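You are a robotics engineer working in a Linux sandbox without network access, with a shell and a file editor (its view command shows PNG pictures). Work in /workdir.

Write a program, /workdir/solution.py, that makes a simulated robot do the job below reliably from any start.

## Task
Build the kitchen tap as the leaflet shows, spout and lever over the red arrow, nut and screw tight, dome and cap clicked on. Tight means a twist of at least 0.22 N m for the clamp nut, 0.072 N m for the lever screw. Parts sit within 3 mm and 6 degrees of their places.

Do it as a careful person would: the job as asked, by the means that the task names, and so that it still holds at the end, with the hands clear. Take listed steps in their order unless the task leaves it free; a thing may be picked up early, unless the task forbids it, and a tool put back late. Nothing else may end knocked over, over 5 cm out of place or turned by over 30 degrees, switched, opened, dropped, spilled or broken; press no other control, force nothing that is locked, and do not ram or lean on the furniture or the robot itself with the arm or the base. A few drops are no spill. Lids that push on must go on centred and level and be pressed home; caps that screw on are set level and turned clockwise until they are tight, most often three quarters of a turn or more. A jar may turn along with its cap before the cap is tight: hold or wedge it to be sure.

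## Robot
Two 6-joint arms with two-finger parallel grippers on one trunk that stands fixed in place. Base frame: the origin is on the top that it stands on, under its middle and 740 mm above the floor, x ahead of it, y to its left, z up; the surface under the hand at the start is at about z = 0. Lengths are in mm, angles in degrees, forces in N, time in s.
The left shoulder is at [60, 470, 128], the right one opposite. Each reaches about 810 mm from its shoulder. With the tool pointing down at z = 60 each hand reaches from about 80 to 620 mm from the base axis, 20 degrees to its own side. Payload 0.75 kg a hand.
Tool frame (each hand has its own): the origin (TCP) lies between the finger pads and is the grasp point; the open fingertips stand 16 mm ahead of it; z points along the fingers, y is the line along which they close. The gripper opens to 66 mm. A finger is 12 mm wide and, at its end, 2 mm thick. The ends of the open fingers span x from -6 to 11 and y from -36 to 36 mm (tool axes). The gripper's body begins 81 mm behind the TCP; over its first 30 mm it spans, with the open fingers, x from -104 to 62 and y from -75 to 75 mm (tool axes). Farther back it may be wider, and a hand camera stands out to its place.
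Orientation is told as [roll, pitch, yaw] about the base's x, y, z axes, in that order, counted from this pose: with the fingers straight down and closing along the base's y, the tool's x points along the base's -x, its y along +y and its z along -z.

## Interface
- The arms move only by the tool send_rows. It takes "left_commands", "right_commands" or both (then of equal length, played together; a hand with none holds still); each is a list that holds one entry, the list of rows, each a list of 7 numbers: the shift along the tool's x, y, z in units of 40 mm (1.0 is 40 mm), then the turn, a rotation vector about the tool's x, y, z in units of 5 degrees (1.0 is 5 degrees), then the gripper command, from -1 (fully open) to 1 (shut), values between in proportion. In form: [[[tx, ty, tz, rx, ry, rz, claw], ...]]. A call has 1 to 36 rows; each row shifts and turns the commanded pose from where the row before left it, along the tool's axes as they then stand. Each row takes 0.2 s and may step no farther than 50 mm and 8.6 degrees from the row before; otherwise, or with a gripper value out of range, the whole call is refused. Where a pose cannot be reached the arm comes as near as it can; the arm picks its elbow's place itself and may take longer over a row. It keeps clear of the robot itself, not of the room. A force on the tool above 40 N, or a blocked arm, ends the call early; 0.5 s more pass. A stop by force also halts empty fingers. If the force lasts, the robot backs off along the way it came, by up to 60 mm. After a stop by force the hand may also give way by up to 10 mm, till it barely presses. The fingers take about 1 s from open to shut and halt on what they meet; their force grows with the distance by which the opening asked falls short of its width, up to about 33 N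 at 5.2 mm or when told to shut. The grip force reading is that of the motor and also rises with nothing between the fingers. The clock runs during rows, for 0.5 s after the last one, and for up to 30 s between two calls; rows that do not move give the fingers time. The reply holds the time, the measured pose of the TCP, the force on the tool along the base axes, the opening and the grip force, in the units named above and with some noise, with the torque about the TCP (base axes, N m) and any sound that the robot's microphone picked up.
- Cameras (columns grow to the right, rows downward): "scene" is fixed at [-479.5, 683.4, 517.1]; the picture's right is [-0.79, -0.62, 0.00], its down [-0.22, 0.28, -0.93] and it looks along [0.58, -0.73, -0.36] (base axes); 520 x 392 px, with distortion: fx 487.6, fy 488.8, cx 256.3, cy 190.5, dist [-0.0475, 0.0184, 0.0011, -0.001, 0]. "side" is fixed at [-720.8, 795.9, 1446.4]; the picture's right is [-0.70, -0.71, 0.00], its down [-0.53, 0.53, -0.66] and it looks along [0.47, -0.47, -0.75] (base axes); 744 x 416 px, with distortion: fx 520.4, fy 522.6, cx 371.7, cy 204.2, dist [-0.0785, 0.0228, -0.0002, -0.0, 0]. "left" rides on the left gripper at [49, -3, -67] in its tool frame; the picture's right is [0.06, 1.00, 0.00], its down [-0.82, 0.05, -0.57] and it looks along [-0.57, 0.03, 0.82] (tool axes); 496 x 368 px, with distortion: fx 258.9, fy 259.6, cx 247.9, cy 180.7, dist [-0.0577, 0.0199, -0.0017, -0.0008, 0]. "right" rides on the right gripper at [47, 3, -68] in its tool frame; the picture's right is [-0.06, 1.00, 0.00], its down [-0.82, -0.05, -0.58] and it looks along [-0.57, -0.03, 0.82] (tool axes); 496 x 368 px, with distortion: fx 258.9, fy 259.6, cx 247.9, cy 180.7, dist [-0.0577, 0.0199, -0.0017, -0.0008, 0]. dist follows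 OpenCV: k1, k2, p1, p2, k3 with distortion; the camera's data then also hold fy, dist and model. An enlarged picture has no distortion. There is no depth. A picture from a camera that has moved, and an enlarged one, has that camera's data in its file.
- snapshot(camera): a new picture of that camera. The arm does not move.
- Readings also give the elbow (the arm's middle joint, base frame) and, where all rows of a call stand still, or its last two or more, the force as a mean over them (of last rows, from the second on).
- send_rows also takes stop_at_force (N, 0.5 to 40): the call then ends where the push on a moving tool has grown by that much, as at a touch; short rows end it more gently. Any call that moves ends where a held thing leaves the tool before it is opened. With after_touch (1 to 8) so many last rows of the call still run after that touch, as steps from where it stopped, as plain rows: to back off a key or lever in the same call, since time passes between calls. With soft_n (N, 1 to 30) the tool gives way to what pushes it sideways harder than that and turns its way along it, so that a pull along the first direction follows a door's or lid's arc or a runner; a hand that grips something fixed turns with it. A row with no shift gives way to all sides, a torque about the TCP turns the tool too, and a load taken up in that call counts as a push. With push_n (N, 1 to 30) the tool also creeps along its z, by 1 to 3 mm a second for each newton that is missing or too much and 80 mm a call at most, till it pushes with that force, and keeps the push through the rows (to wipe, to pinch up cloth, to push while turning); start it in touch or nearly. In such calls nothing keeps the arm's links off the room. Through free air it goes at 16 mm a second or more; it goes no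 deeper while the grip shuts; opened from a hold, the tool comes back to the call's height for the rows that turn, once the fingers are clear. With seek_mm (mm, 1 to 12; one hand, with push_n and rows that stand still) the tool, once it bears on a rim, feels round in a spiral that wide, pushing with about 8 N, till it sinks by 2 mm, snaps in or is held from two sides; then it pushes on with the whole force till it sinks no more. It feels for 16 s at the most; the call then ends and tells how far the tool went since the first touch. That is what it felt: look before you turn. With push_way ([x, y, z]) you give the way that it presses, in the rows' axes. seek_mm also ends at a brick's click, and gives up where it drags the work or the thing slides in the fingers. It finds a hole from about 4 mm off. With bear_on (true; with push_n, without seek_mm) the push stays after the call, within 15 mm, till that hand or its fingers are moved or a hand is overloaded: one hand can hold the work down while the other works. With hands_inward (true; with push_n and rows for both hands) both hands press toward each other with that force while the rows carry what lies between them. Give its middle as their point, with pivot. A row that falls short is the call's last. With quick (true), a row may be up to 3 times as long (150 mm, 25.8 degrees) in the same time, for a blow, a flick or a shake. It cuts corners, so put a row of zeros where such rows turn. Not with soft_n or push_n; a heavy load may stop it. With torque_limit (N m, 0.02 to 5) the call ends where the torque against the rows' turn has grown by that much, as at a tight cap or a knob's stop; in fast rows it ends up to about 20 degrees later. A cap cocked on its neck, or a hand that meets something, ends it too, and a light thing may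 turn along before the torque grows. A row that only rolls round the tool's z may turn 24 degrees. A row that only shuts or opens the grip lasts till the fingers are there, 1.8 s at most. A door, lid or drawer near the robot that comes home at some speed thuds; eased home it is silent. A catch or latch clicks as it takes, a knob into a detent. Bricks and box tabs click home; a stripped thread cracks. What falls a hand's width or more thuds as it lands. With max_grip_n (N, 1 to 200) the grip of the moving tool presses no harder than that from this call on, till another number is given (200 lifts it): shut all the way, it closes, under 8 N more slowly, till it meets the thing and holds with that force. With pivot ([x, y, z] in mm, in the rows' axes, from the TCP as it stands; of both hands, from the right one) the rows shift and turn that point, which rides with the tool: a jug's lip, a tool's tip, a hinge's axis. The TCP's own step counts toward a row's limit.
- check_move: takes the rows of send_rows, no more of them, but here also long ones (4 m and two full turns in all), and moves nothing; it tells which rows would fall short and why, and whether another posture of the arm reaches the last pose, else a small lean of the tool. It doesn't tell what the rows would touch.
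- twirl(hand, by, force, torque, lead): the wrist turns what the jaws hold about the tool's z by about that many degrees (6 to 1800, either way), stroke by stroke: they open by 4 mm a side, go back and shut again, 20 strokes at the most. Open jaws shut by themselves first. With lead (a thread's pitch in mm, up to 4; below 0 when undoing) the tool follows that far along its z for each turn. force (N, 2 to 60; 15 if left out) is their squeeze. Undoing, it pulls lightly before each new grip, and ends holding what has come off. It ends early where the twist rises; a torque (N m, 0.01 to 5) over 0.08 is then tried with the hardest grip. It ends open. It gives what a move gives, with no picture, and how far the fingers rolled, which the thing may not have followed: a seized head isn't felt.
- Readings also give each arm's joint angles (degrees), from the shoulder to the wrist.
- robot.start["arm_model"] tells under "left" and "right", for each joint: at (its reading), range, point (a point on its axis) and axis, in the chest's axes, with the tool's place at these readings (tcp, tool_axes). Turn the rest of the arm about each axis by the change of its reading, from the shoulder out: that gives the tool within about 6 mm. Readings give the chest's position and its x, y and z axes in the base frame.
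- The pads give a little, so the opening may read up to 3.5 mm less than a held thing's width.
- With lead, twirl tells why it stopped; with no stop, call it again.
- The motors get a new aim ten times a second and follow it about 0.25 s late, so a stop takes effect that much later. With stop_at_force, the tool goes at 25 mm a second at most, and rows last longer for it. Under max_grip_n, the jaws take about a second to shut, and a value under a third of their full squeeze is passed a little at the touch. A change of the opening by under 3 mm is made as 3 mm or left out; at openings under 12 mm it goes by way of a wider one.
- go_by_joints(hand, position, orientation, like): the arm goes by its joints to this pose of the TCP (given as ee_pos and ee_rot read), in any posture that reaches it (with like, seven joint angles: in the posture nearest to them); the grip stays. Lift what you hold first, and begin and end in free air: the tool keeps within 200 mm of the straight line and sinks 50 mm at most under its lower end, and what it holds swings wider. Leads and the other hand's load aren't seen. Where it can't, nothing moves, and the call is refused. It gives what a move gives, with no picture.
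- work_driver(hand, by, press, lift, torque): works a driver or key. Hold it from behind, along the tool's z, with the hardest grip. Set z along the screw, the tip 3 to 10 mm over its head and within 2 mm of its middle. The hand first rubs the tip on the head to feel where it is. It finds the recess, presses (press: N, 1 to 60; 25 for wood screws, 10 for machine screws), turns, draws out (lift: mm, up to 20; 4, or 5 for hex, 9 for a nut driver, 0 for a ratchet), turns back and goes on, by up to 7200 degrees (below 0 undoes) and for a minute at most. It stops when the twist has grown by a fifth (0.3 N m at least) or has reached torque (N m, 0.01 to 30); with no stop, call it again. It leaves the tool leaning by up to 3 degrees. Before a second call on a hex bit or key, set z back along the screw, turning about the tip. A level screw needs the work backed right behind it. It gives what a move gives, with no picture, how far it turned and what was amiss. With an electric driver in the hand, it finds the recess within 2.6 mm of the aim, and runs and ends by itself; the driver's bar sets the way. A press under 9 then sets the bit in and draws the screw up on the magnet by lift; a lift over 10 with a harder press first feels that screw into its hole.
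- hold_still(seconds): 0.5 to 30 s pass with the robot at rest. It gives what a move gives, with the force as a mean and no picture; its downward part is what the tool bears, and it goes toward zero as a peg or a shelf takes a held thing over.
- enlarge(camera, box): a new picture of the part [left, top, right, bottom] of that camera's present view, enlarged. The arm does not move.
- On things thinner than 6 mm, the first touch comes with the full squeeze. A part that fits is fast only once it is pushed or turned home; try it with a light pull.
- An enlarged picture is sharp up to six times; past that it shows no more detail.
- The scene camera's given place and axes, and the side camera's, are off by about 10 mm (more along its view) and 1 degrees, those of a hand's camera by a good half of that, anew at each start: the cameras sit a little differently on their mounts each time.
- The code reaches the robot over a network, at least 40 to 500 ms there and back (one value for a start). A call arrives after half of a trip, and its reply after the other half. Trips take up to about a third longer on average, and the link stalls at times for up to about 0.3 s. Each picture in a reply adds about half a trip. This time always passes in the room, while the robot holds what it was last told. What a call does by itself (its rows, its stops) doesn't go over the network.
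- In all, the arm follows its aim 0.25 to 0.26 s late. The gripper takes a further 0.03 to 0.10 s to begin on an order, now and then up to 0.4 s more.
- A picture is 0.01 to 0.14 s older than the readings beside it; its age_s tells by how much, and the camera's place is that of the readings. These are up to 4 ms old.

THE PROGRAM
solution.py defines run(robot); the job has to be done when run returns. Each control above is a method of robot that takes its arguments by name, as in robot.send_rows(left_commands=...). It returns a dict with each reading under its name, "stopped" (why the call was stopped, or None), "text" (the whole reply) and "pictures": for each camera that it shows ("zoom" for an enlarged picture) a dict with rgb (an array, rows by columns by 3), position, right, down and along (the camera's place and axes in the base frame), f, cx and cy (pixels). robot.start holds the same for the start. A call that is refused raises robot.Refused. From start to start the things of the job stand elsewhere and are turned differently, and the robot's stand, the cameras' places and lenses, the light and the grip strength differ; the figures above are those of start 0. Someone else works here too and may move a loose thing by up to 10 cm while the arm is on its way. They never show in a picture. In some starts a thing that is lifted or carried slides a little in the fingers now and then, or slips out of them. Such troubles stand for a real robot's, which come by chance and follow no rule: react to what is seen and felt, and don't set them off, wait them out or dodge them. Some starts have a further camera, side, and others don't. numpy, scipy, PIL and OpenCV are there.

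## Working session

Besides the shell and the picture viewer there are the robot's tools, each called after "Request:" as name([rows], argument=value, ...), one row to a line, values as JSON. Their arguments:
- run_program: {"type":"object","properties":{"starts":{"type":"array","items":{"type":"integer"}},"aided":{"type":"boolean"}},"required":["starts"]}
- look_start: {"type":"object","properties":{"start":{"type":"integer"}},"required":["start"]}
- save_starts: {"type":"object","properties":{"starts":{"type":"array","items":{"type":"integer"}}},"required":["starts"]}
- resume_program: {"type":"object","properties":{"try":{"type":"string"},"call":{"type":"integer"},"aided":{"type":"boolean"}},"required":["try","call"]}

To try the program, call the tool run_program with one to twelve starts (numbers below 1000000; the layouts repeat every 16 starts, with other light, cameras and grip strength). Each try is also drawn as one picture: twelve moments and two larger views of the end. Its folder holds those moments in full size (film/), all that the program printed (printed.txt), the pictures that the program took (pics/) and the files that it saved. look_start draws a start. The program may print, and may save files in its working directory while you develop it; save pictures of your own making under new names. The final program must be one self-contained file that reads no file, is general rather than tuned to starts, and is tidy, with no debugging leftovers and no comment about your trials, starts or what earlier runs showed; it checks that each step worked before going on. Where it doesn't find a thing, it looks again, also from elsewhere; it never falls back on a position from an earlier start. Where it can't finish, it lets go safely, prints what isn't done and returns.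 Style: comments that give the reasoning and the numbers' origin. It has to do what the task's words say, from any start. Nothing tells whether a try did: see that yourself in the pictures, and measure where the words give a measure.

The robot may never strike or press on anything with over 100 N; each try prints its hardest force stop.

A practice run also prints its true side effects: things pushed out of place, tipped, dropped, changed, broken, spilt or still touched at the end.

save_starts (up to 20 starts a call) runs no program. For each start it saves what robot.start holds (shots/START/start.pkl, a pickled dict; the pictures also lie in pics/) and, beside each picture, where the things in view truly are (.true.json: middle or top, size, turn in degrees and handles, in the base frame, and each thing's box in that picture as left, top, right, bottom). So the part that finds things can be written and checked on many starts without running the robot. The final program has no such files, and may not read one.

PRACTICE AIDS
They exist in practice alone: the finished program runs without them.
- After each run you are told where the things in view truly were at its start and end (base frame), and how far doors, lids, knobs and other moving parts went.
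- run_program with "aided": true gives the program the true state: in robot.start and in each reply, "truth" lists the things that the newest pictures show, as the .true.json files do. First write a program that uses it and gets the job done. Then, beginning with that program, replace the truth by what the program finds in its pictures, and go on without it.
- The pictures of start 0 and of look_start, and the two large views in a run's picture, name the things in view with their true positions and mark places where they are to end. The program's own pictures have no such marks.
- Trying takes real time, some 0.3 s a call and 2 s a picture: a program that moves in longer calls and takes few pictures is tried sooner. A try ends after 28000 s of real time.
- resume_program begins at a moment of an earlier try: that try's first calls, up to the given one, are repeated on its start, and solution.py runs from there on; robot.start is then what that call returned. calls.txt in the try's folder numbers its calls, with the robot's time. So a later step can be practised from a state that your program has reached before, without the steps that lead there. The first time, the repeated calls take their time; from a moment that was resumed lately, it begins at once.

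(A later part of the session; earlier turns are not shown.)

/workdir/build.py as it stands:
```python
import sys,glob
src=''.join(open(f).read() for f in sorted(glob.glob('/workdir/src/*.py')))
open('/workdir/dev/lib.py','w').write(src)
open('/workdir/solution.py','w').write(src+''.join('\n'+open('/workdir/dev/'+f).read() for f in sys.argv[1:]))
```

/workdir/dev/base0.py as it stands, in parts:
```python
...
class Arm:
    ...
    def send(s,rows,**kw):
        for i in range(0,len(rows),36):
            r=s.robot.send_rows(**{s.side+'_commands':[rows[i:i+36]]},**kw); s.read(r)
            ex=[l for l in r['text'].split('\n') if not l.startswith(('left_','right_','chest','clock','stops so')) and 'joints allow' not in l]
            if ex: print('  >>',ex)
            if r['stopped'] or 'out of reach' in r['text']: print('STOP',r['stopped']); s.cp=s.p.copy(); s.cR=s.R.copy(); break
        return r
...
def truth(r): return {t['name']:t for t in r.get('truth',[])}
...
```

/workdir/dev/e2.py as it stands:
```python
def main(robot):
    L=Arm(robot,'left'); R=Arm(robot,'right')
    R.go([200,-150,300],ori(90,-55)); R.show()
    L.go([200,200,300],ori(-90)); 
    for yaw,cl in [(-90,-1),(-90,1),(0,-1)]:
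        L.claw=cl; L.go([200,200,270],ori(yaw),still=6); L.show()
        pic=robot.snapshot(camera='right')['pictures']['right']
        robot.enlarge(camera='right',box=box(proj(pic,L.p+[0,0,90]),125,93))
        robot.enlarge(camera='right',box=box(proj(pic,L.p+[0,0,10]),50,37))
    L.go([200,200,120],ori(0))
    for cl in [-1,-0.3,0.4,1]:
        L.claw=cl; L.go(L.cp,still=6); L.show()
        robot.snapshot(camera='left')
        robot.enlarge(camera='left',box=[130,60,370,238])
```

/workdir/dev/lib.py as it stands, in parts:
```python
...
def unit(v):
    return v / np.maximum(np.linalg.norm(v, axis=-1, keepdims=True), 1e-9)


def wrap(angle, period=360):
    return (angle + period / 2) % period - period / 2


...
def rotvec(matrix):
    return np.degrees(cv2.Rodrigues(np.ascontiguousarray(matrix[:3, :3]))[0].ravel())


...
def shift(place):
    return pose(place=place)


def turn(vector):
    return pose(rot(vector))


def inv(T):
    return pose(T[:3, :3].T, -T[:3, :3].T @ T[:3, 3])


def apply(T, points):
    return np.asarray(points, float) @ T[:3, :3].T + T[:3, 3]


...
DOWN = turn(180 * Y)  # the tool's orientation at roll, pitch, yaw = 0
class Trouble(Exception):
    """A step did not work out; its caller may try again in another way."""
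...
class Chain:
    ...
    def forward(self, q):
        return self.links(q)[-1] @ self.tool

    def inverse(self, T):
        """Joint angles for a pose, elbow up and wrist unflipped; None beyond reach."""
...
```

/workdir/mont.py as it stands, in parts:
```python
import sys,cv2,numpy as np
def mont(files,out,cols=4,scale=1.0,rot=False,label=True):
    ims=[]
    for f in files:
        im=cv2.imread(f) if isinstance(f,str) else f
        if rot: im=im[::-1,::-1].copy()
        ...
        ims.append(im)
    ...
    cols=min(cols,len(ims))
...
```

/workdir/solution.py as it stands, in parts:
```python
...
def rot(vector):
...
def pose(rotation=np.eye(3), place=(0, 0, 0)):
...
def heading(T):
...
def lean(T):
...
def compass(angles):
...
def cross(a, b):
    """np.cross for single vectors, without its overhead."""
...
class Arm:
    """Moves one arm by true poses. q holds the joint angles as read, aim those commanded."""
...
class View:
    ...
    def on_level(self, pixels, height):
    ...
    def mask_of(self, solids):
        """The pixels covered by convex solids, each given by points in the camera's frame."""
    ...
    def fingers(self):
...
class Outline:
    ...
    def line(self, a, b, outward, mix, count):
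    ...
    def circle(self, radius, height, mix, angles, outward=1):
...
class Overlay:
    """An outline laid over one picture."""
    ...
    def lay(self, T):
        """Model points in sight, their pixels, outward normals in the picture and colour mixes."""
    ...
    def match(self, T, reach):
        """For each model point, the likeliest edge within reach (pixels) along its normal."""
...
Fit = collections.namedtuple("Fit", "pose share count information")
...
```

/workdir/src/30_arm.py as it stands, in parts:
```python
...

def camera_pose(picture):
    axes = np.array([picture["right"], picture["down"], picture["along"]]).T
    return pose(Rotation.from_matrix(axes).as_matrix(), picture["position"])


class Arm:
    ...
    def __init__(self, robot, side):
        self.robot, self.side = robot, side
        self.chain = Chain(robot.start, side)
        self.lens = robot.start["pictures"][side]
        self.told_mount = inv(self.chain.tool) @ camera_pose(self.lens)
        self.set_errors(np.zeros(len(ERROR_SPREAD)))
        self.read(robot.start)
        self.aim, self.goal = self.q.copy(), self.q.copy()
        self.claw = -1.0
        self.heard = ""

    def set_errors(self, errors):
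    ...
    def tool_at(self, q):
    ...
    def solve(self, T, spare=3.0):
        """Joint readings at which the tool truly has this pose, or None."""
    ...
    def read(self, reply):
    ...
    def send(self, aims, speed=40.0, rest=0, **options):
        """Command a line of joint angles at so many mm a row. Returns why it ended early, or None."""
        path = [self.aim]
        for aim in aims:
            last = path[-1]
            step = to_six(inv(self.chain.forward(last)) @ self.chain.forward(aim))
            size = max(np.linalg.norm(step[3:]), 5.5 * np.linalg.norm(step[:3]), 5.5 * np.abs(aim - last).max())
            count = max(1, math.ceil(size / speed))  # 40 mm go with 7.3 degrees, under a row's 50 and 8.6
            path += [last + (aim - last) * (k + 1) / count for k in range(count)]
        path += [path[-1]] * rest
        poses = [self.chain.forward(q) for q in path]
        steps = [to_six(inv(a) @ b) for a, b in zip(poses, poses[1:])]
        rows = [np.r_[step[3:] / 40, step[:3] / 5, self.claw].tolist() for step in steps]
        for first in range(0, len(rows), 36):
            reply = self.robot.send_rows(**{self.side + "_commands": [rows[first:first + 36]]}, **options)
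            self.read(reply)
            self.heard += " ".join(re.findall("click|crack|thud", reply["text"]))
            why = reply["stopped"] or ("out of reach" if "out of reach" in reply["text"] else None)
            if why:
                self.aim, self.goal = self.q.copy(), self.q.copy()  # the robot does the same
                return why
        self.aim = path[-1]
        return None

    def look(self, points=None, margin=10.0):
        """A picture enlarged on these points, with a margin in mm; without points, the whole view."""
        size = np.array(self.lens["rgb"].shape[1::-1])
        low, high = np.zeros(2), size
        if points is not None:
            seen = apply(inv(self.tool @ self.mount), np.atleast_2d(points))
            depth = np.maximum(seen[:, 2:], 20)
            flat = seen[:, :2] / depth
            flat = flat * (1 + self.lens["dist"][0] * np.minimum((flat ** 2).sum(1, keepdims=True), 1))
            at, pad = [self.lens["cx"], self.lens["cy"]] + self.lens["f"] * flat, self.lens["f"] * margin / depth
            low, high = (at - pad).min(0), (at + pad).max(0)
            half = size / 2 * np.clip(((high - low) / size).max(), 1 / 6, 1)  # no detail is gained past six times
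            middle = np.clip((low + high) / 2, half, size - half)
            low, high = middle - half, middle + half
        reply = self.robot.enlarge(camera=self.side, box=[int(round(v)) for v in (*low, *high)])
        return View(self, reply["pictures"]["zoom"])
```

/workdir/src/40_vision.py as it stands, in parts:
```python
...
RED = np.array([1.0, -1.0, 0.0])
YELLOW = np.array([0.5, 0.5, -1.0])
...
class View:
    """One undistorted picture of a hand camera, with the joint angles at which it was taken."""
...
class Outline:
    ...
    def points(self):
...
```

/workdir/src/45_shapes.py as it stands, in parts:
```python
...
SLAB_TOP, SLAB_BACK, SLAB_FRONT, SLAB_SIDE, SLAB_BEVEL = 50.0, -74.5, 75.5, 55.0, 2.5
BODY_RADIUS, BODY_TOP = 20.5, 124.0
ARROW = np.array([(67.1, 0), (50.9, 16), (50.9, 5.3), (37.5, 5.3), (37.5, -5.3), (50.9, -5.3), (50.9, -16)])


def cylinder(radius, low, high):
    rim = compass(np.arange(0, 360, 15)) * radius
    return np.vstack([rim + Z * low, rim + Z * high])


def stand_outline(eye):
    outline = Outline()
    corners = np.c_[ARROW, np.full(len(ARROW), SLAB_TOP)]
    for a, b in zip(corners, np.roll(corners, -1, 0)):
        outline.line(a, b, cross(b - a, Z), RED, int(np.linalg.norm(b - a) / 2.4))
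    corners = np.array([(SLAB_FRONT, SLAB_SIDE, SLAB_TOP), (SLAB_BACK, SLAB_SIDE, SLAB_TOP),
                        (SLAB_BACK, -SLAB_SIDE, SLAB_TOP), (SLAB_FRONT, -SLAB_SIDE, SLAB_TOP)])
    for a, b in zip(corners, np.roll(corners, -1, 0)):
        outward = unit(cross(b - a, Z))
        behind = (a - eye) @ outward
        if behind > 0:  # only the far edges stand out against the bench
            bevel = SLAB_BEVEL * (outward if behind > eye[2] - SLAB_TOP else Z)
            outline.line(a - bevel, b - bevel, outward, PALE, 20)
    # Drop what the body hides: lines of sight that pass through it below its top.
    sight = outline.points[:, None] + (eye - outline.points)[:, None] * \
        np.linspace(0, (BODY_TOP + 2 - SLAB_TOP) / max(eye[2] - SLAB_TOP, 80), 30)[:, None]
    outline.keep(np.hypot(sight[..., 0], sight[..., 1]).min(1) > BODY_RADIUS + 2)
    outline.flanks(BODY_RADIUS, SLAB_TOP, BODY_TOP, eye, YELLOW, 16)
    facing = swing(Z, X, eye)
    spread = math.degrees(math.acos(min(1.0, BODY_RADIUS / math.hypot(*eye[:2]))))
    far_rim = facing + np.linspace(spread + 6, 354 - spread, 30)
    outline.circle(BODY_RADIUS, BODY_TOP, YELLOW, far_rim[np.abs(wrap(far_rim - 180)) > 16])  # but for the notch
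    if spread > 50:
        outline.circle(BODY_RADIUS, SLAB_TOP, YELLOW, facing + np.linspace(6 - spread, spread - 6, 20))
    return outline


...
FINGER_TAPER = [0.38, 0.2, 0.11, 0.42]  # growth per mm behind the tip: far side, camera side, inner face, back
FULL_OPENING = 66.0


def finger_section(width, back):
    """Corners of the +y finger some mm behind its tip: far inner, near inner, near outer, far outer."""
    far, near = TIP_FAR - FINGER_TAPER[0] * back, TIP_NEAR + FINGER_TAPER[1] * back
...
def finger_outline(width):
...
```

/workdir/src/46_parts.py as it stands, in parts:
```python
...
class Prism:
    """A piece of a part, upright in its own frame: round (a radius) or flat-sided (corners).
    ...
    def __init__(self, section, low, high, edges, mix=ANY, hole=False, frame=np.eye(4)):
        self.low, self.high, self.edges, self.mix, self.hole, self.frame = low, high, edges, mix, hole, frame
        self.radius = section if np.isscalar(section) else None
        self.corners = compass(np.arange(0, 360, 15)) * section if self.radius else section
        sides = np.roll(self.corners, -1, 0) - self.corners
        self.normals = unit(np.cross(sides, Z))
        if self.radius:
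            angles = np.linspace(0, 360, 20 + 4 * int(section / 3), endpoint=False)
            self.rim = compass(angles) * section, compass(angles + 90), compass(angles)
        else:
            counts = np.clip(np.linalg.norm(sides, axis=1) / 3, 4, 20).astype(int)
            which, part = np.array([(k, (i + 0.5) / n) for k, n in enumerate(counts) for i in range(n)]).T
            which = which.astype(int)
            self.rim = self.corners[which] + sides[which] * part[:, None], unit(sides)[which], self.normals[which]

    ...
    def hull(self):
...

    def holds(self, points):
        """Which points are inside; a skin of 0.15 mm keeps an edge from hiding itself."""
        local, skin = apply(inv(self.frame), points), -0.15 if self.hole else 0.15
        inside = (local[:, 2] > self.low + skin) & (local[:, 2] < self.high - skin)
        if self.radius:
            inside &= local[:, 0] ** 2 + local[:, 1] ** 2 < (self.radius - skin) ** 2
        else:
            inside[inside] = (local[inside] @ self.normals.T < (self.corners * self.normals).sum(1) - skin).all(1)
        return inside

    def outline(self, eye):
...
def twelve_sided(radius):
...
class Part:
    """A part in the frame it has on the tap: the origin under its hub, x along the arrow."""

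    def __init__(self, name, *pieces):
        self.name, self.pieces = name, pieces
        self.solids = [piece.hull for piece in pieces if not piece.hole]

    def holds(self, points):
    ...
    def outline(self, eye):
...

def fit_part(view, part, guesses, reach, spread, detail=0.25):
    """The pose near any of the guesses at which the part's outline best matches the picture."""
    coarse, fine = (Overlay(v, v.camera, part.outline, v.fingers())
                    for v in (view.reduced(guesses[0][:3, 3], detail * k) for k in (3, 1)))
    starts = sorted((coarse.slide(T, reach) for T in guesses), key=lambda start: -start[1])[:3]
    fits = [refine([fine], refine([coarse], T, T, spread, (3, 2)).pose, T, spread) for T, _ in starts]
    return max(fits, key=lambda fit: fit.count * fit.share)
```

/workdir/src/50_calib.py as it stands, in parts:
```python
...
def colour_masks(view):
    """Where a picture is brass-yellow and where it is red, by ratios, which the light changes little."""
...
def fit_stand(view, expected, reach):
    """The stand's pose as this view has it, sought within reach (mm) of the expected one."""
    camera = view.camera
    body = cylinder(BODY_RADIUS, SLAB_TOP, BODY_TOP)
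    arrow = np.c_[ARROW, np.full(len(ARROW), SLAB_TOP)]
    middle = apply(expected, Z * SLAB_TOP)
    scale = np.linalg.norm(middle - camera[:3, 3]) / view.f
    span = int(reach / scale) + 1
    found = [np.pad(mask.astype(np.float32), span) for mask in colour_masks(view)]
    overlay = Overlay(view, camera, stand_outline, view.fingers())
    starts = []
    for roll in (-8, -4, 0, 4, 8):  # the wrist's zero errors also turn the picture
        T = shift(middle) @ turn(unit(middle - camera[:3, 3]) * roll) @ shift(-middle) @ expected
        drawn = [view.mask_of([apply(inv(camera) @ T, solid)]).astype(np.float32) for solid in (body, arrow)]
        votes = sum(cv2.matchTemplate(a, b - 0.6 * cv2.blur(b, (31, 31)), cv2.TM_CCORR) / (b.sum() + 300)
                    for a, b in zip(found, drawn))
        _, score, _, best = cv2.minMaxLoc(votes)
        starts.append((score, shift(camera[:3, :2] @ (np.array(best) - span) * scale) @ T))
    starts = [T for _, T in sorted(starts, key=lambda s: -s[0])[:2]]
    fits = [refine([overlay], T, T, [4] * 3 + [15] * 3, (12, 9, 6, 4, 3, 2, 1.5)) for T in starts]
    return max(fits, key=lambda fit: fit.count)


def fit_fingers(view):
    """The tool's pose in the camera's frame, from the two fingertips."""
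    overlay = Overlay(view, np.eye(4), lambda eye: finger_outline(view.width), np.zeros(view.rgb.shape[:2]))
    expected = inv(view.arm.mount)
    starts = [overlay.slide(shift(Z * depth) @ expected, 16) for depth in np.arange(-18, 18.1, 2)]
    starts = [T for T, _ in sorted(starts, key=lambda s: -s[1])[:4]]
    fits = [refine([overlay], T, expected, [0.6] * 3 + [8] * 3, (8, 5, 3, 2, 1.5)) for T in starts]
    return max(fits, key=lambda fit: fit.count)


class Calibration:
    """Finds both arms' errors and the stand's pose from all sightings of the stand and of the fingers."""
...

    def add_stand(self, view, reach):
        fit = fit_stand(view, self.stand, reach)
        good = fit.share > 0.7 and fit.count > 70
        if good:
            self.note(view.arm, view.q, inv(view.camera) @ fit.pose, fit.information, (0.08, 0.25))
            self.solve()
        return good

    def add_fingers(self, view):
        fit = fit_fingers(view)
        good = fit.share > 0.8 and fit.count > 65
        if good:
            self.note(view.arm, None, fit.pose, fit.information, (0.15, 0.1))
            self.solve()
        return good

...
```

```bash
cd /workdir && export OMP_NUM_THREADS=1; python3 - <<'EOF'
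p='src/30_arm.py'; s=open(p).read()
s=s.replace('''        self.aim, self.goal = self.q.copy(), self.q.copy()
        self.claw = -1.0
        self.heard = ""
''','''        self.aim = self.q.copy()
        self.sag = np.zeros(6)  # how far the joints hang behind their command, on average
        self.opening = FULL_OPENING
        self.heard = ""
        self.part, self.held = None, None  # what is in the fingers, and its pose in the tool's frame
''')
s=s.replace("step[:3] / 5, self.claw]","step[:3] / 5, 1 - 2 * self.opening / FULL_OPENING]")
s=s.replace("self.aim, self.goal = self.q.copy(), self.q.copy()  # the robot","self.aim = self.q.copy()  # the robot")
s=s.replace('''    def look(self, points=None''','''    def follow(self, path):
        """Go through these joint angles, in free air."""
        why = self.send([q + self.sag for q in path], 28 if self.part else 40)
        if why:
            raise Trouble(f"the {self.side} arm was stopped on its way: {why}")
        self.sag += 0.3 * (self.aim - self.q - self.sag) * [0, 1, 1, 0, 0, 0]

    def change_for(self, move, twist=(0, 0, 0), point=TIP):
        """The change of joint angles that shifts a point of the tool and turns the tool about it."""
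        at = apply(self.tool, point)
        q = self.chain.inverse(inv(self.base) @ shift(at + move) @ turn(twist) @ shift(-at) @ self.tool)
        if q is None:
            raise Trouble(f"the {self.side} arm is at the end of its reach")
        return wrap(q - self.zeros - self.q)

    def nudge(self, move, twist=(0, 0, 0), point=TIP, speed=6.0, **options):
        return self.send([self.aim + self.change_for(move, twist, point)], speed, **options)

    def miss(self, T, point=TIP):
        return apply(T, point) - apply(self.tool, point), rotvec(T @ inv(self.tool))

    def settle(self, T, point=TIP, across=0.5, upright=0.8, tries=16):
        """Correct the command until a point of the tool is within so many mm of where T has it.

        Friction leaves the height up to 20 mm of play, so the tool sinks to its goal from above,
        and only as fast as it gets centred.
        """
        for _ in range(tries):
            move, twist = self.miss(T, point)
            off, askew = math.hypot(*move[:2]), np.linalg.norm(twist)
            if off < across and abs(move[2]) < upright and askew < 1.0:
                return True
            if move[2] < 0:
                move[2] = min(0, move[2] + 2 * max(0, off - 1.5))
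            self.nudge(move * [0.6, 0.6, 0.75], twist * 0.7 * (askew > 0.5), point)
        return False

    def grip(self, opening, rest=3, **options):
        self.opening = float(np.clip(opening, 0, FULL_OPENING))
        self.send([], rest=rest, **options)

    def resync(self):
        """After the robot's own routines the command is unknown; only this call sets it outright."""
        aim = self.q + self.sag
        T = self.chain.forward(aim)
        attitude = Rotation.from_matrix((T @ DOWN)[:3, :3]).as_euler("xyz", degrees=True)
        self.read(self.robot.go_by_joints(hand=self.side, position=T[:3, 3].tolist(), orientation=attitude.tolist(),
                                          like=np.insert(aim, 2, 0).tolist()))
        self.aim = aim

    def picture(self, low, high):
        """An enlarged picture of the view between two corners, given as shares of its size."""
        box = np.round(np.array([low, high]) * self.lens["rgb"].shape[1::-1]).astype(int)
        return View(self, self.robot.enlarge(camera=self.side, box=box.ravel().tolist())["pictures"]["zoom"])

    def look(self, points=None''')
i=s.index("    def look(self, points=None")
s=s[:i]+'''    def look(self, points, margin=10.0):
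        """A picture enlarged on these points, with a margin in mm."""
        size = np.array(self.lens["rgb"].shape[1::-1])
        seen = apply(inv(self.tool @ self.mount), np.atleast_2d(points))
        depth = np.maximum(seen[:, 2:], 20)
        flat = seen[:, :2] / depth
        flat = flat * (1 + self.lens["dist"][0] * np.minimum((flat ** 2).sum(1, keepdims=True), 1))
        at, pad = [self.lens["cx"], self.lens["cy"]] + self.lens["f"] * flat, self.lens["f"] * margin / depth
        low, high = ((at - pad).min(0) / size).clip(0, 1), ((at + pad).max(0) / size).clip(0, 1)
        half = max((high - low).max(), 1 / 6) / 2  # no detail is gained past six times
        middle = np.clip((low + high) / 2, half, 1 - half)
        return self.picture(middle - half, middle + half)
'''
s=s.replace('''

def camera_pose(picture):''','''FULL_OPENING = 66.0
TIP = np.array([3.7, 0, 15.8])  # midway between the fingertips, which end a little off the tool's axis


def camera_pose(picture):''')
open(p,'w').write(s)
p='src/45_shapes.py'; s=open(p).read(); s=s.replace("FULL_OPENING = 66.0\n",""); open(p,'w').write(s)
p='src/46_parts.py'; s=open(p).read()
s=s.replace('''    def __init__(self, name, *pieces):
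        self.name, self.pieces = name, pieces
        self.solids = [piece.hull for piece in pieces if not piece.hole]
''','''    def __init__(self, name, pieces, seat, entry, span, tips, yaws=range(0, 360, 15), period=0, detail=0.25):
        self.name, self.pieces = name, pieces
        self.seat, self.entry = seat, entry  # the origin's height when home, and where it first meets the tap
        self.span, self.tips, self.yaws = span, tips, yaws  # the grip: its width, height and possible turns
        self.period = period  # the turn after which it looks the same again; 0 for a round part
        self.detail = detail  # mm to a pixel for fitting it
        self.solids = [piece.hull for piece in pieces if not piece.hole]
        self.corners = np.vstack(self.solids)
        self.skin = np.vstack([piece.skin() for piece in pieces if not piece.hole])
        self.skin = self.skin[np.unique(np.round(self.skin / 3), axis=0, return_index=True)[1]]
''')
s=s.replace('''    def holds(self, points):
        """Which points are inside;''','''    def skin(self):
        """Points all over its wall and top."""
        heights = np.linspace(self.low, self.high, 2 + int((self.high - self.low) / 4))
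        return apply(self.frame, np.vstack([self.rim[0] + Z * height for height in heights]
                                           + [self.rim[0] * share + Z * self.high for share in np.arange(0, 1, 0.125)]))

    def holds(self, points):
        """Which points are inside;''')
s=s.replace("a skin of 0.15 mm keeps","a margin of 0.15 mm keeps").replace("local, skin = apply","local, margin = apply").replace("self.low + skin","self.low + margin").replace("self.high - skin","self.high - margin").replace("self.radius - skin","self.radius - margin").replace(".sum(1) - skin",".sum(1) - margin")
s=s.replace('''

def fit_part(''','''

BASE_RING = Part("base ring", [
    Prism(28.0, 0, 10, "top"), Prism(22.6, 9.4, 10, "top", hole=True), Prism(21.45, 0, 9.15, "top", hole=True),
], seat=50, entry=124, span=54, tips=2.5)
SPOUT = Part("spout", [
    Prism(25.9, 0, 48, "top"), Prism(9, 30, 185, "sides", frame=shift(Z * 16) @ turn(Y * 72)),
    Prism(10, 52, 80, "", frame=shift(X * 181)), Prism(21.3, 0, 48, "top", hole=True),
], seat=60, entry=124, span=50, tips=40, yaws=(90, 270), period=360, detail=0.35)
SLIP_RING = Part("slip ring", [
    Prism(26.0, 0, 5, "top foot"), Prism(21.4, 1, 5, "top foot", hole=True), Prism(22.4, 0, 1, "", hole=True),
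], seat=108, entry=124, span=50, tips=1.0)
CARTRIDGE = Part("cartridge", [
    Prism(17.5, 0, 33.5, "top foot sides"), Prism(12.1, 33.5, 48, "top foot sides"),
    Prism(box(-4.75, 4.75, 4.75), 48, 66, "top foot sides", YELLOW),
    Prism(box(-20.5, -17, 3), 23, 33, "top foot sides", RED),
], seat=91, entry=124, span=24, tips=37, period=360)
NUT = Part("clamp nut", [
    Prism(twelve_sided(24.4), 0, 14, "top foot sides", YELLOW), Prism(twelve_sided(13.35), 0, 14, "top", hole=True),
], seat=114, entry=124, span=47, tips=3, yaws=range(0, 360, 30), period=30)
DOME = Part("dome", [
    Prism(27.9, 0, 17.9, "top"), Prism(24.8, 17, 23, "top"), Prism(14.3, 0, 25, "top", hole=True),
], seat=114, entry=128, span=54, tips=6)
LEVER = Part("lever", [
    Prism(18.5, 0, 16.5, ""), Prism(17.6, 16, 18, "top"), Prism(box(18.5, 83.5, 6.5), 7, 14.3, "top"),
    Prism(2.8, 0, 18, "top", hole=True),
], seat=142, entry=157, span=37, tips=5, yaws=(0, 30, 150, 180, 210, 330), period=360)
SCREW = Part("screw", [
    Prism(4.3, 0, 3.2, "foot sides"), Prism(3.7, 3, 4, "top"), Prism(2.3, -14, 0, "foot sides"),
], seat=160, entry=174, span=8.6, tips=0.5, period=0, detail=0.1)
CAP = Part("cap", [Prism(10.95, 0, 8.5, "top foot sides")], seat=160, entry=164, span=22, tips=2.5, detail=0.18)
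PARTS = [BASE_RING, SPOUT, SLIP_RING, CARTRIDGE, NUT, DOME, LEVER, SCREW, CAP]  # in the leaflet's order


def fit_part(''')
open(p,'w').write(s)
EOF
cat > src/60_room.py <<'EOF'


# ---------------------------------------------------------------- keeping clear of things

@functools.lru_cache(None)
def hand_balls(opening):
    """The hand as balls (x, y, z, radius); those far from the tips are padded, since they stray more."""
    balls = [(55, 0, -75, 18), (35, 0, -80, 14), (-50, 0, -125, 22), (-100, 12, -127, 36), (-100, -12, -127, 36)]
    balls += [(0, y, -97, 24) for y in range(-60, 61, 20)] + [(0, 0, z, 42) for z in (-125, -160, -200)]
    for back in (1, 4, 8, 13, 19, 27, 37, 49, 62, 76):
        (far, inner, z), _, (near, outer, _), _ = finger_section(opening, back)
        near, half = near + 0.13 * back, (outer - inner) / 2
        for x in np.linspace(far + half, near - half, 4):
            balls += [(x, side * (inner + half), z, half + 0.07 * back) for side in (1, -1)]
    return np.array(balls, float)


def arm_balls(arm, q, opening, load=None):
    """Centres and radii of balls round the forearm, the hand and the points that it carries."""
    links = arm.chain.links(q + arm.zeros)
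    elbow, wrist = (apply(arm.base @ links[k], arm.chain.points[k]) for k in (2, 4))
    balls = hand_balls(round(opening))
    if load is not None:
        balls = np.vstack([balls, np.c_[load, np.ones(len(load))]])
    centres = apply(arm.base @ links[-1] @ arm.chain.tool, balls[:, :3])
    return np.vstack([centres, np.linspace(elbow, wrist, 10)]), np.r_[balls[:, 3], np.full(10, 38)]


def load_of(part, held):
    return None if part is None else apply(held, part.skin[::max(1, len(part.skin) // 150)])


class Room:
    """Everything that an arm must not touch, as a cloud of points over the bench."""

    def __init__(self, clouds):
        self.tree = cKDTree(np.vstack(clouds))

    def distance(self, points, limit=80):
        return np.minimum(self.tree.query(points, distance_upper_bound=limit)[0], limit)

    def gap(self, arm, q, opening, load=None, bench=True):
        centres, radii = arm_balls(arm, q, opening, load)
        free = self.distance(centres) - radii
        above = (centres[:, 2] - radii)[bench | (radii > 6)]  # fingertips have to come down to the bench
        return min(free.min(), above.min())

    def gap_along(self, arm, path, load):
        gaps = []
        for a, b in zip(path, path[1:]):
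            count = 2 + int(np.abs(b - a) @ [10, 10, 8, 4, 4, 2] / 25)  # mm that the hand moves per degree
            gaps += [self.gap(arm, q, arm.width, load) for q in np.linspace(a, b, count)]
        return min(gaps)

    def route(self, arm, end):
        """Up, across and down, at the lowest height that leaves room for the arm's 20 mm of play."""
        load, routes = load_of(arm.part, arm.held), []
        for height in (0, 110, 160, 210, 250, 290, 330, 380):
            up, down = raised(arm, arm.q, height), raised(arm, end, height)[::-1]
            gap = min(self.gap_along(arm, [up[-1], down[0]], load),
                      self.gap_along(arm, [arm.q] + up, load) + 22, self.gap_along(arm, down + [end], load) + 22)
            routes.append((gap - height / 100, up[1:] + down))
            if gap > 22:
                return routes[-1][1]
        gap, path = max(routes, key=lambda route: route[0])
        if gap < 4:
            raise Trouble(f"the {arm.side} arm has no clear way")
        return path


def raised(arm, q, height):
    """Joint angles from q up to a height: straight up while that is in reach, then by the shoulder."""
    path = [q]
    while len(path) < 12 and (T := arm.tool_at(path[-1]))[2, 3] < height - 5:
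        rise = min(40, height - T[2, 3])
        q = arm.solve(shift(Z * rise) @ T)
        path.append(path[-1] - np.eye(6)[1] * rise / 9 if q is None else q)
    return path


def effort(a, b):
    """Roughly the seconds between two postures."""
    return (np.abs(a - b) * [1.6, 1.6, 1.3, 1, 1, 1]).max() / 36


def attitude(yaw, pitch=0.0):
    """Fingers down, turned by yaw; a positive pitch swings them towards the camera's side."""
    return turn(Z * yaw) @ DOWN @ turn(Y * pitch)


def viewpoints(arm, target, distances, pitches):
    """Postures that have the target in the upper half of the picture, where the fingers never are."""
    for distance, pitch, yaw in itertools.product(distances, pitches, range(0, 360, 15)):
        sight = apply(arm.mount, distance * unit(np.array([0, -0.2, 1])))
        q = arm.solve(shift(target) @ attitude(yaw, pitch) @ shift(-sight), spare=6)
        if q is not None and q[2] > 30 and abs(q[3]) < 80:
            yield q
EOF
python3 - <<'EOF'
import pickle
s=pickle.load(open('/workdir/shots/15/start.pkl','rb'))
print(s['arm_model']['left']); print(s['text'][-700:])
EOF
python3 mont.py v/m.png 3 1 shots/{3,7,8,9,11,5}/pics/000_scene.png
```

```text
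{'at': [61.73, 30.15, 0.0, 38.58, 0.07, 112.07, 61.69], 'range': [[-175.0, 175.0], [-104.0, 70.0], [0.0, 0.0], [2.0, 178.0], [-175.0, 175.0], [-105.0, 126.0], [-175.0, 175.0]], 'point': [[60.0, 470.0, -48.0], [60.0, 470.0, 0.0], [60.0, 470.0, 0.0], [155.8, 291.9, 229.5], [244.0, 127.8, 302.1], [288.2, 45.7, 338.4], [287.4, 46.9, 233.6]], 'axis': [[0.0, 0.0, -1.0], [0.8807, 0.4736, 0.0], [0.0, 0.0, 0.0], [0.8807, 0.4736, 0.0], [-0.4413, 0.8207, -0.3628], [0.8809, 0.4732, -0.0011], [0.0076, -0.0118, 0.9999]], 'slides': [False, False, False, False, False, False, False], 'tcp': [286.7, 48.1, 138.7], 'tool_axes': [[-1.0, 0.0003, 0.0068], [0.0003, 0.9999, 0.0118], [-0.0068, 0.0118, -0.9999]]}
clock: 0.0
left_ee_pos: [286.7, 48.1, 266.9]
left_ee_rot: [0.7, 0.4, 0.0]
left_force: [-0.1, -0.6, 0.5]
left_moment: [0.03, -0.01, 0.04]
left_width: 66.0
left_grasp_force: 0.0
left_joint angles: [61.7, 30.2, 0.0, 38.6, 0.1, 112.1, 61.7]
left_elbow: [156.1, 292.0, 358.0]
right_ee_pos: [310.0, -281.5, 329.1]
right_ee_rot: [-0.4, 0.3, 0.1]
right_force: [-0.1, -1.3, -0.1]
right_moment: [-0.01, -0.06, -0.02]
right_width: 66.0
right_grasp_force: 0.1
right_joint angles: [37.1, -5.4, 0.0, 76.7, -0.1, 109.3, 36.9]
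right_elbow: [85.0, -451.0, 432.0]
chest position: [-0.0, -0.1, 128.1]
chest axes: [[1.0, 0.0, 0.0], [0.0, 1.0, 0.0], [0.0, 0.0, 1.0]]
```

View /workdir/v/m.png

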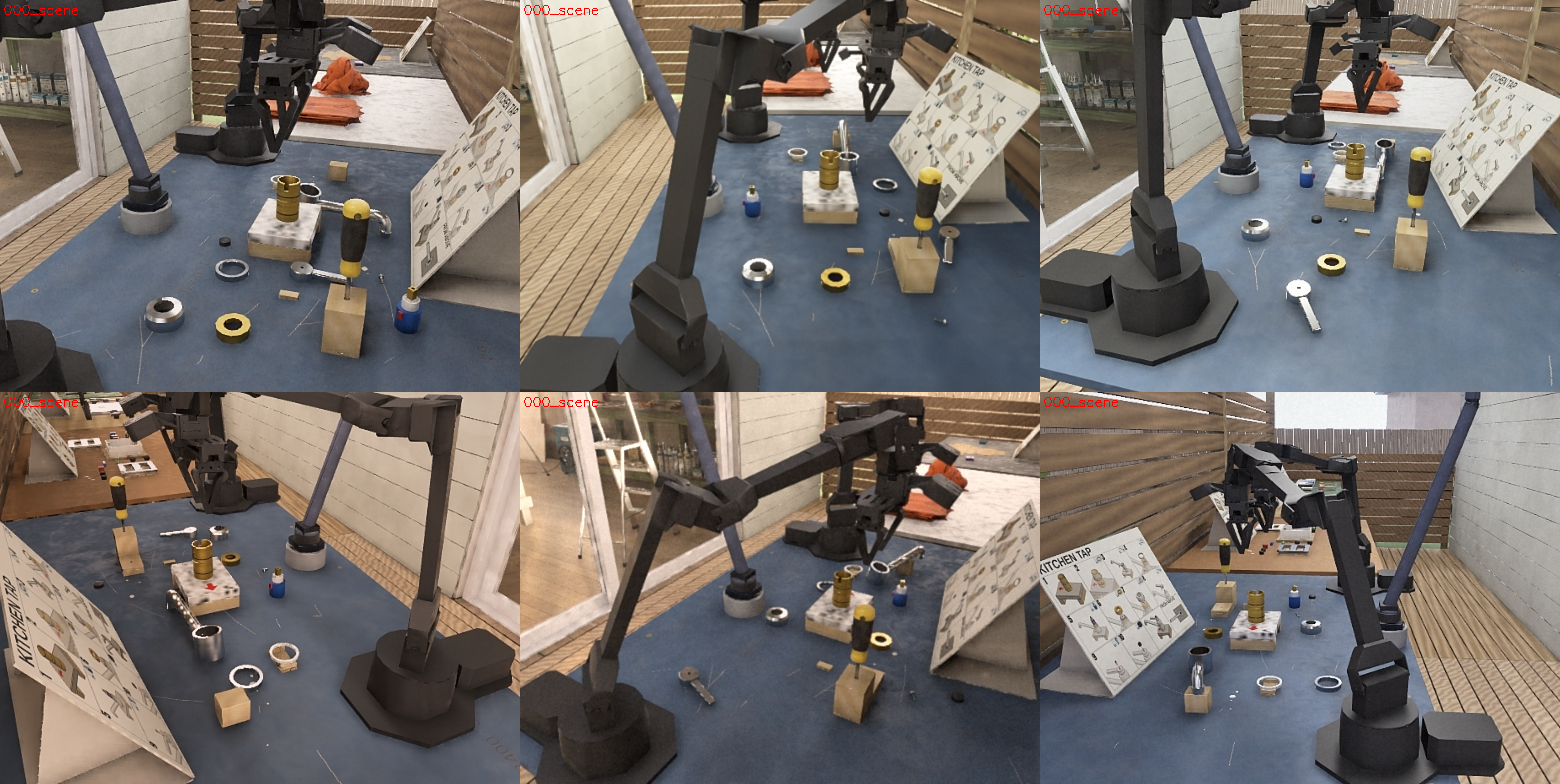

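```bash
cd /workdir && export OMP_NUM_THREADS=1; python3 - <<'EOF'
p='src/50_calib.py'; s=open(p).read()
s=s.replace('''    body = cylinder(BODY_RADIUS, SLAB_TOP, BODY_TOP)
    arrow = np.c_[ARROW, np.full(len(ARROW), SLAB_TOP)]
''','').replace("for solid in (body, arrow)]","for solid in (BODY.hull, ARROW)]")
s=s.replace('''

def fit_fingers(view):''','''

def spot_stand(view):
    """The stand's pose if this picture shows it: a red patch of the arrow's size (400 mm2) beside brass."""
    masks = colour_masks(view)
    _, _, stats, middles = cv2.connectedComponentsWithStats(masks[1].astype(np.uint8))
    for area, middle in zip(stats[1:, cv2.CC_STAT_AREA], view.on_level(middles[1:], SLAB_TOP)):
        depth = apply(inv(view.camera), middle)[2]
        if 150 < area * (depth / view.f) ** 2 < 800 and depth < 600:
            def likeness(T):
                drawn = [view.mask_of([apply(inv(view.camera) @ T, solid)]) for solid in (BODY.hull, ARROW)]
                return sum((a * b).sum() / (b.sum() + 20) for a, b in zip(masks, drawn))

            guess = max((shift(middle) @ turn(Z * yaw) @ shift(-ARROW.mean(0)) for yaw in range(0, 360, 10)),
                        key=likeness)
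            if likeness(guess) > 1 and convincing(fit := fit_stand(view, guess, 20)):
                return fit.pose
    return None


def convincing(fit):
    return fit.share > 0.7 and fit.count > 70


def fit_fingers(view):''')
s=s.replace("good = fit.share > 0.7 and fit.count > 70","good = convincing(fit)")
open(p,'w').write(s)
p='src/45_shapes.py'; s=open(p).read()
s=s.replace('''ARROW = np.array([(67.1, 0), (50.9, 16), (50.9, 5.3), (37.5, 5.3), (37.5, -5.3), (50.9, -5.3), (50.9, -16)])


def cylinder(radius, low, high):
    rim = compass(np.arange(0, 360, 15)) * radius
    return np.vstack([rim + Z * low, rim + Z * high])
''','''ARROW = np.c_[[67.1, 50.9, 50.9, 37.5, 37.5, 50.9, 50.9], [0, 16, 5.3, 5.3, -5.3, -5.3, -16], [SLAB_TOP] * 7]
''').replace('''    corners = np.c_[ARROW, np.full(len(ARROW), SLAB_TOP)]
    for a, b in zip(corners, np.roll(corners, -1, 0)):
        outline.line(a, b, cross(b - a, Z), RED''','''    for a, b in zip(ARROW, np.roll(ARROW, -1, 0)):
        outline.line(a, b, cross(b - a, Z), RED''')
open(p,'w').write(s)
p='src/46_parts.py'; s=open(p).read()
s=s.replace('''BASE_RING = Part(''','''BODY = Prism(BODY_RADIUS, SLAB_TOP, BODY_TOP, "")
SLAB = Prism(box(SLAB_BACK, SLAB_FRONT, SLAB_SIDE), 0, SLAB_TOP, "")
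BASE_RING = Part(''').replace("/ 3, 4, 20).astype(int)","/ 3, 4, 40).astype(int)")
open(p,'w').write(s)
EOF
cat > src/70_cell.py <<'EOF'


# ---------------------------------------------------------------- the two arms on their bench

def grid(xs, ys, zs):
    return np.stack(np.meshgrid(xs, ys, zs, indexing="ij"), -1).reshape(-1, 3).astype(float)


def robot_cloud(arms):
    """The post in the middle, which leans backwards, and the arms' feet."""
    pieces = [Prism(52, 0, 50, ""), Prism(40, 50, 120, ""), Prism(22, 0, 500, "", frame=shift(Z * 100) @ turn(Y * -15))]
    for arm in arms:
        foot = shift(arm.chain.shoulder * [1, 1, 0])
        pieces += [Prism(radius, 0, height, "", frame=foot) for radius, height in ((108, 8), (68, 85), (55, 170))]
    return np.vstack([piece.skin()[::2] for piece in pieces])


class Cell:
    """What is known of the bench, and how the arms get about on it."""

    def __init__(self, robot):
        self.robot = robot
        self.arms = [Arm(robot, "left"), Arm(robot, "right")]
        self.body = robot_cloud(self.arms)
        # Until the bench has been seen, the hands stay as high as they start, and higher over its far end.
        ys = np.arange(-600, 600, 20)
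        self.clutter = np.vstack([grid(np.arange(0, 520, 20), ys, 215), grid(np.arange(520, 800, 20), ys, 270)])
        self.calibration = None
        self.places = {}  # the pose of each part that has been found
        self.overviews, self.details = [], []

    @property
    def stand(self):
        return self.calibration.stand

    def other(self, arm):
        return self.arms[arm is self.arms[0]]

    def room(self, *but):
        clouds = [self.body, self.clutter] + [apply(T, part.skin) for part, T in self.places.items() if part not in but]
        if self.calibration:
            clouds += [apply(self.stand, piece.skin()) for piece in (SLAB, BODY) if piece not in but]
        return Room(clouds)

    def park(self, arm):
        """Fold an arm up in front of its own shoulder, out of the other one's way."""
        parked = np.array([8.0, -22, 0, 0, 0, 0]) + [0, 0, 95, 0, 100, 0]
        if np.abs(arm.q - parked)[:3].max() > 8:
            arm.follow(self.room().route(arm, parked))

    def travel(self, arm, q):
        if arm.tool_at(q)[1, 3] * np.sign(arm.chain.shoulder[1]) < 380:
            self.park(self.other(arm))
        arm.follow(self.room().route(arm, q))

    def clear_viewpoints(self, arm, target, distances, pitches):
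        """Viewpoints with room for the arm and a free line of sight, the nearest first."""
        room, load = self.room(), load_of(arm.part, arm.held)
        for q in sorted(viewpoints(arm, target, distances, pitches), key=lambda q: effort(q, arm.q)):
            if room.gap(arm, q, arm.width, load) > 25:
                yield q

    def scan(self, arm, spots):
        """Pictures from high over these spots: one whole, and four enlarged enough to show a screw."""
        for spot in spots:
            q = next(self.clear_viewpoints(arm, np.r_[spot, 0], (365, 400), (24, 16)), None)
            if q is not None:
                self.travel(arm, q)
                self.overviews.append(arm.picture((0, 0), (1, 1)))
                for corner in itertools.product((0.07, 0.47), (0.0, 0.40)):
                    self.details.append(arm.picture(corner, np.add(corner, 0.46)))

    def find_stand(self):
        for view in self.overviews:
            found = spot_stand(view)
            if found is not None:
                self.calibration = Calibration(self.arms, pose(rot(Z * heading(found)), found[:3, 3] * [1, 1, 0]))
                self.calibration.add_stand(view, 30)
                return
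        raise Trouble("the stand with the tap body is nowhere in sight")

    def calibrate(self, arm, distances, pitches, count):
        """Look at the stand from postures as unlike each other as can be."""
        options = np.array(list(self.clear_viewpoints(arm, apply(self.stand, Z * 80), distances, pitches)))
        chosen = [arm.q]
        for _ in range(min(count, len(options))):
            apart = np.linalg.norm((options[:, None] - chosen) * [3, 2, 1.5, 1, 1.5, 0.6], axis=2).min(1)
            chosen.append(options[apart.argmax()])
        good = 0
        for q in sorted(chosen[1:], key=lambda q: q[5] * -np.sign(arm.q[5])):
            self.travel(arm, q)
            view = arm.look(apply(self.stand, np.vstack([SLAB.hull[4:], BODY.hull])), 25 if good < 2 else 8)
            good += self.calibration.add_stand(view, 70 if good < 3 else 20)
        return good

    def get_bearings(self):
        for arm in self.arms:
            self.scan(arm, np.array([(400, 110), (190, 90), (130, 260), (390, 320)]) * [1, np.sign(arm.chain.shoulder[1])])
        self.find_stand()
        for arm in self.arms[::-1]:
            for _ in range(4):
                if self.calibration.add_fingers(arm.look(apply(arm.tool, finger_outline(arm.width).points), 14)):
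                    break
                self.calibrate(arm, (300, 360), (-10, 10, 30), 1)
            self.calibrate(arm, (280, 340, 400), (-15, 0, 15, 30), 6)
EOF
cat > dev/dbg.py <<'EOF'

# ======== development only ========
import pickle, os, time, traceback
np.set_printoptions(precision=2, suppress=True, linewidth=220)
class D:
    f = None; clock = 0; n = 0; truth = {}; depth = 0; L = []; views = []; calls = 0; cell = None; text = ''
def log(*a):
    if D.f is None: D.f = open('trace.txt', 'w')
    print(f'{D.clock:6.1f}', ' ' * D.depth, *a, file=D.f, flush=True)
def r1(v): return np.round(np.asarray(v, float), 1)
def ps(T): return f'{r1(T[:3, 3])} h{heading(T):.1f} l{lean(T):.1f}'
class Log:
    def __init__(s, robot):
        s.r = robot; s.start = robot.start; s.Refused = robot.Refused; s.add('start', {}, robot.start)
    def add(s, name, kw, r):
        q = {k: v for k, v in r.items() if k not in ('pictures', 'text')}
        q['pictures'] = {c: {k: v for k, v in p.items() if k != 'rgb'} for c, p in r.get('pictures', {}).items()}
        D.L.append((name, kw, q)); D.clock = r.get('clock', D.clock); D.calls += 1
        for t in r.get('truth', []): D.truth[t['name']] = t
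        if name not in ('start', 'enlarge', 'snapshot'):
            ex = [l for l in r['text'].split('\n') if not l.startswith(('left_', 'right_', 'chest', 'clock', 'stops so')) and 'joints allow' not in l]
            if ex: log('>>', name, ' | '.join(ex)[:420])
    def __getattr__(s, name):
        def f(**kw):
            r = getattr(s.r, name)(**kw); s.add(name, kw, r); return r
        return f
def short(a):
    if isinstance(a, Arm): return a.side
    if isinstance(a, Part): return a.name
    if isinstance(a, Fit): return f'Fit({ps(a.pose)} s{a.share:.2f} n{a.count})'
    if isinstance(a, np.ndarray): return ps(a) if a.shape == (4, 4) else str(r1(a)) if a.size < 8 else '..'
    if isinstance(a, (float, np.floating)): return f'{a:.2f}'
    if isinstance(a, (int, bool, str, np.bool_, np.integer, type(None))): return str(a)
    if isinstance(a, tuple) and len(a) < 4: return '(' + ','.join(short(x) for x in a) + ')'
    return '.'
def trace(cls, *names, enter=True):
    for name in names:
        def make(fn, name):
            def g(self, *a, **k):
                head = f'{name}({",".join(short(x) for x in a)})'
                if enter: log(head, f'#{D.calls}'); D.depth += 1
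                try: r = fn(self, *a, **k)
                except Trouble as e: log('!!', name, e); raise
                finally: D.depth -= enter
                if not enter: log(head, '->', short(r))
                elif r is not None: log(name, '->', short(r))
                return r
            return g
        if hasattr(cls, name): setattr(cls, name, make(getattr(cls, name), name))
def draw(view, outline, T, camera=None, hidden=None, text='', im=None):
    o = Overlay(view, view.camera if camera is None else camera, outline, view.fingers() if hidden is None else hidden)
    im = view.rgb[:, :, ::-1].copy() if im is None else im
    _, at, _, _ = o.lay(T); _, found, _, cl = o.match(T, 2)
    for a, f, c in zip(at, found, cl): cv2.circle(im, tuple(np.round(a * 8).astype(int)), 7, (0, 255, 0) if c > 0 and np.linalg.norm(a - f) < 1.5 else (255, 0, 255), -1, cv2.LINE_AA, 3)
    cv2.putText(im, text, (3, 360), 0, .45, (0, 0, 255))
    return im
_picture = Arm.picture
def picture(self, *a):
    v = _picture(self, *a); v.index = len(D.views)
    D.views.append(dict(side=self.side, q=v.q, width=v.width, f=v.f, centre=v.centre, clock=D.clock, truth=dict(D.truth), part=self.part and self.part.name, held=self.held))
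    return v
Arm.picture = picture
_fit_part = fit_part
def fit_part(view, part, *a, **k):
    fit = _fit_part(view, part, *a, **k)
    log(f'fit v{view.index}', part.name, short(fit)); D.views[view.index].setdefault('fits', []).append((part.name, fit.pose, fit.share, fit.count))
    return fit
_nudge = Arm.nudge
def nudge(self, move, twist=(0, 0, 0), point=TIP, *a, **k):
    before = apply(self.tool, point); r = _nudge(self, move, twist, point, *a, **k)
    log('.', r1(move), r1(twist), 'got', r1(apply(self.tool, point) - before), 'at', r1(apply(self.tool, point)), 'F', np.round(self.force), 'M', np.round(self.moment, 2), 'w', self.width)
    return r
Arm.nudge = nudge
_settle = Arm.settle
def settle(self, T, point=TIP, *a, **k):
    n = D.calls; r = _settle(self, T, point, *a, **k); m = self.miss(T, point)
    log('settle', r, D.calls - n, r1(m[0]), r1(m[1])); return r
Arm.settle = settle
trace(Calibration, 'add_stand', 'add_fingers', enter=False)
def save():
    c = D.cell
    pickle.dump(D.L, open('log.pkl', 'wb'))
    pickle.dump(dict(views=D.views, errors={a.side: a.errors for a in c.arms}, stand=c.calibration and c.stand, clutter=c.clutter,
                     places={p.name: T for p, T in c.places.items()}), open('state.pkl', 'wb'))
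_init = Cell.__init__
def init(self, robot): D.cell = self; _init(self, robot)
Cell.__init__ = init
real_run = globals().get('run')
def run(robot):
    t = time.process_time()
    try: main(Log(robot))
    except Exception: log(traceback.format_exc()); print(traceback.format_exc()[-400:])
    finally: log('cpu', round(time.process_time() - t)); save()
EOF
cat > dev/x1.py <<'EOF'
def main(robot):
    c = Cell(robot); c.get_bearings()
    log(ps(c.stand), [a.errors for a in c.arms], [a.sag for a in c.arms])
EOF
python3 build.py dbg.py x1.py && cat > /tmp/t.py <<'EOF'
import sys,pickle; sys.path.insert(0,'/workdir')
from solution import *
class R: start=pickle.load(open('/workdir/shots/15/start.pkl','rb'))
c=Cell(R)
for a in c.arms:
    print(ps(a.tool_at(np.array([8.,-22,95,0,100,0]))))
    for s in np.array([(400, 110), (190, 90), (130, 260), (390, 320)])*[1,np.sign(a.chain.shoulder[1])]:
        t=time.time(); q=next(c.clear_viewpoints(a,np.r_[s,0],(365,400),(24,16)),None); print(s,q,len(c.room().route(a,q)),ps(a.tool_at(q)),time.time()-t); a.q=q
EOF
python3 /tmp/t.py
```

```text
[311.7 434.6 318.2] h172.0 l173.0
[400. 110.] [ 35.2   30.06  38.82  25.13 107.16 103.51] 1 [412.8 121.9 283.7] h-120.0 l156.0 0.03373551368713379
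[190.  90.] [ 57.02  10.69  62.02  25.18 106.98  94.49] 1 [207.6  93.2 318.7] h-150.0 l156.0 0.0440216064453125
[130. 260.] [ 52.09 -14.7   91.68  21.1  116.71  59.34] 1 [146.9 253.9 318.7] h-180.0 l156.0 0.04451394081115723
[390. 320.] [ 23.2    7.79  71.09   6.95 115.74  25.37] 1 [367.1 314.7 283.2] h-180.0 l164.0 0.04788374900817871
[ 311.6 -434.7  318. ] h-172.0 l173.0
[ 400. -110.] [ 35.22  30.18  38.58  25.14 107.28 103.58] 1 [ 413.  -121.8  283.7] h120.0 l156.0 0.03815197944641113
[190. -90.] [ 57.04  10.8   61.85  25.19 107.05  94.54] 1 [207.7 -93.  318.7] h150.0 l156.0 0.04240679740905762
[ 130. -260.] [ 52.16 -14.64  91.6   21.12 116.73  59.41] 1 [ 146.8 -253.7  318.7] h-180.0 l156.0 0.043817996978759766
[ 390. -320.] [ 23.25   7.82  71.04   6.96 115.78  25.43] 1 [ 367.  -314.5  283.3] h180.0 l164.0 0.04646492004394531
```

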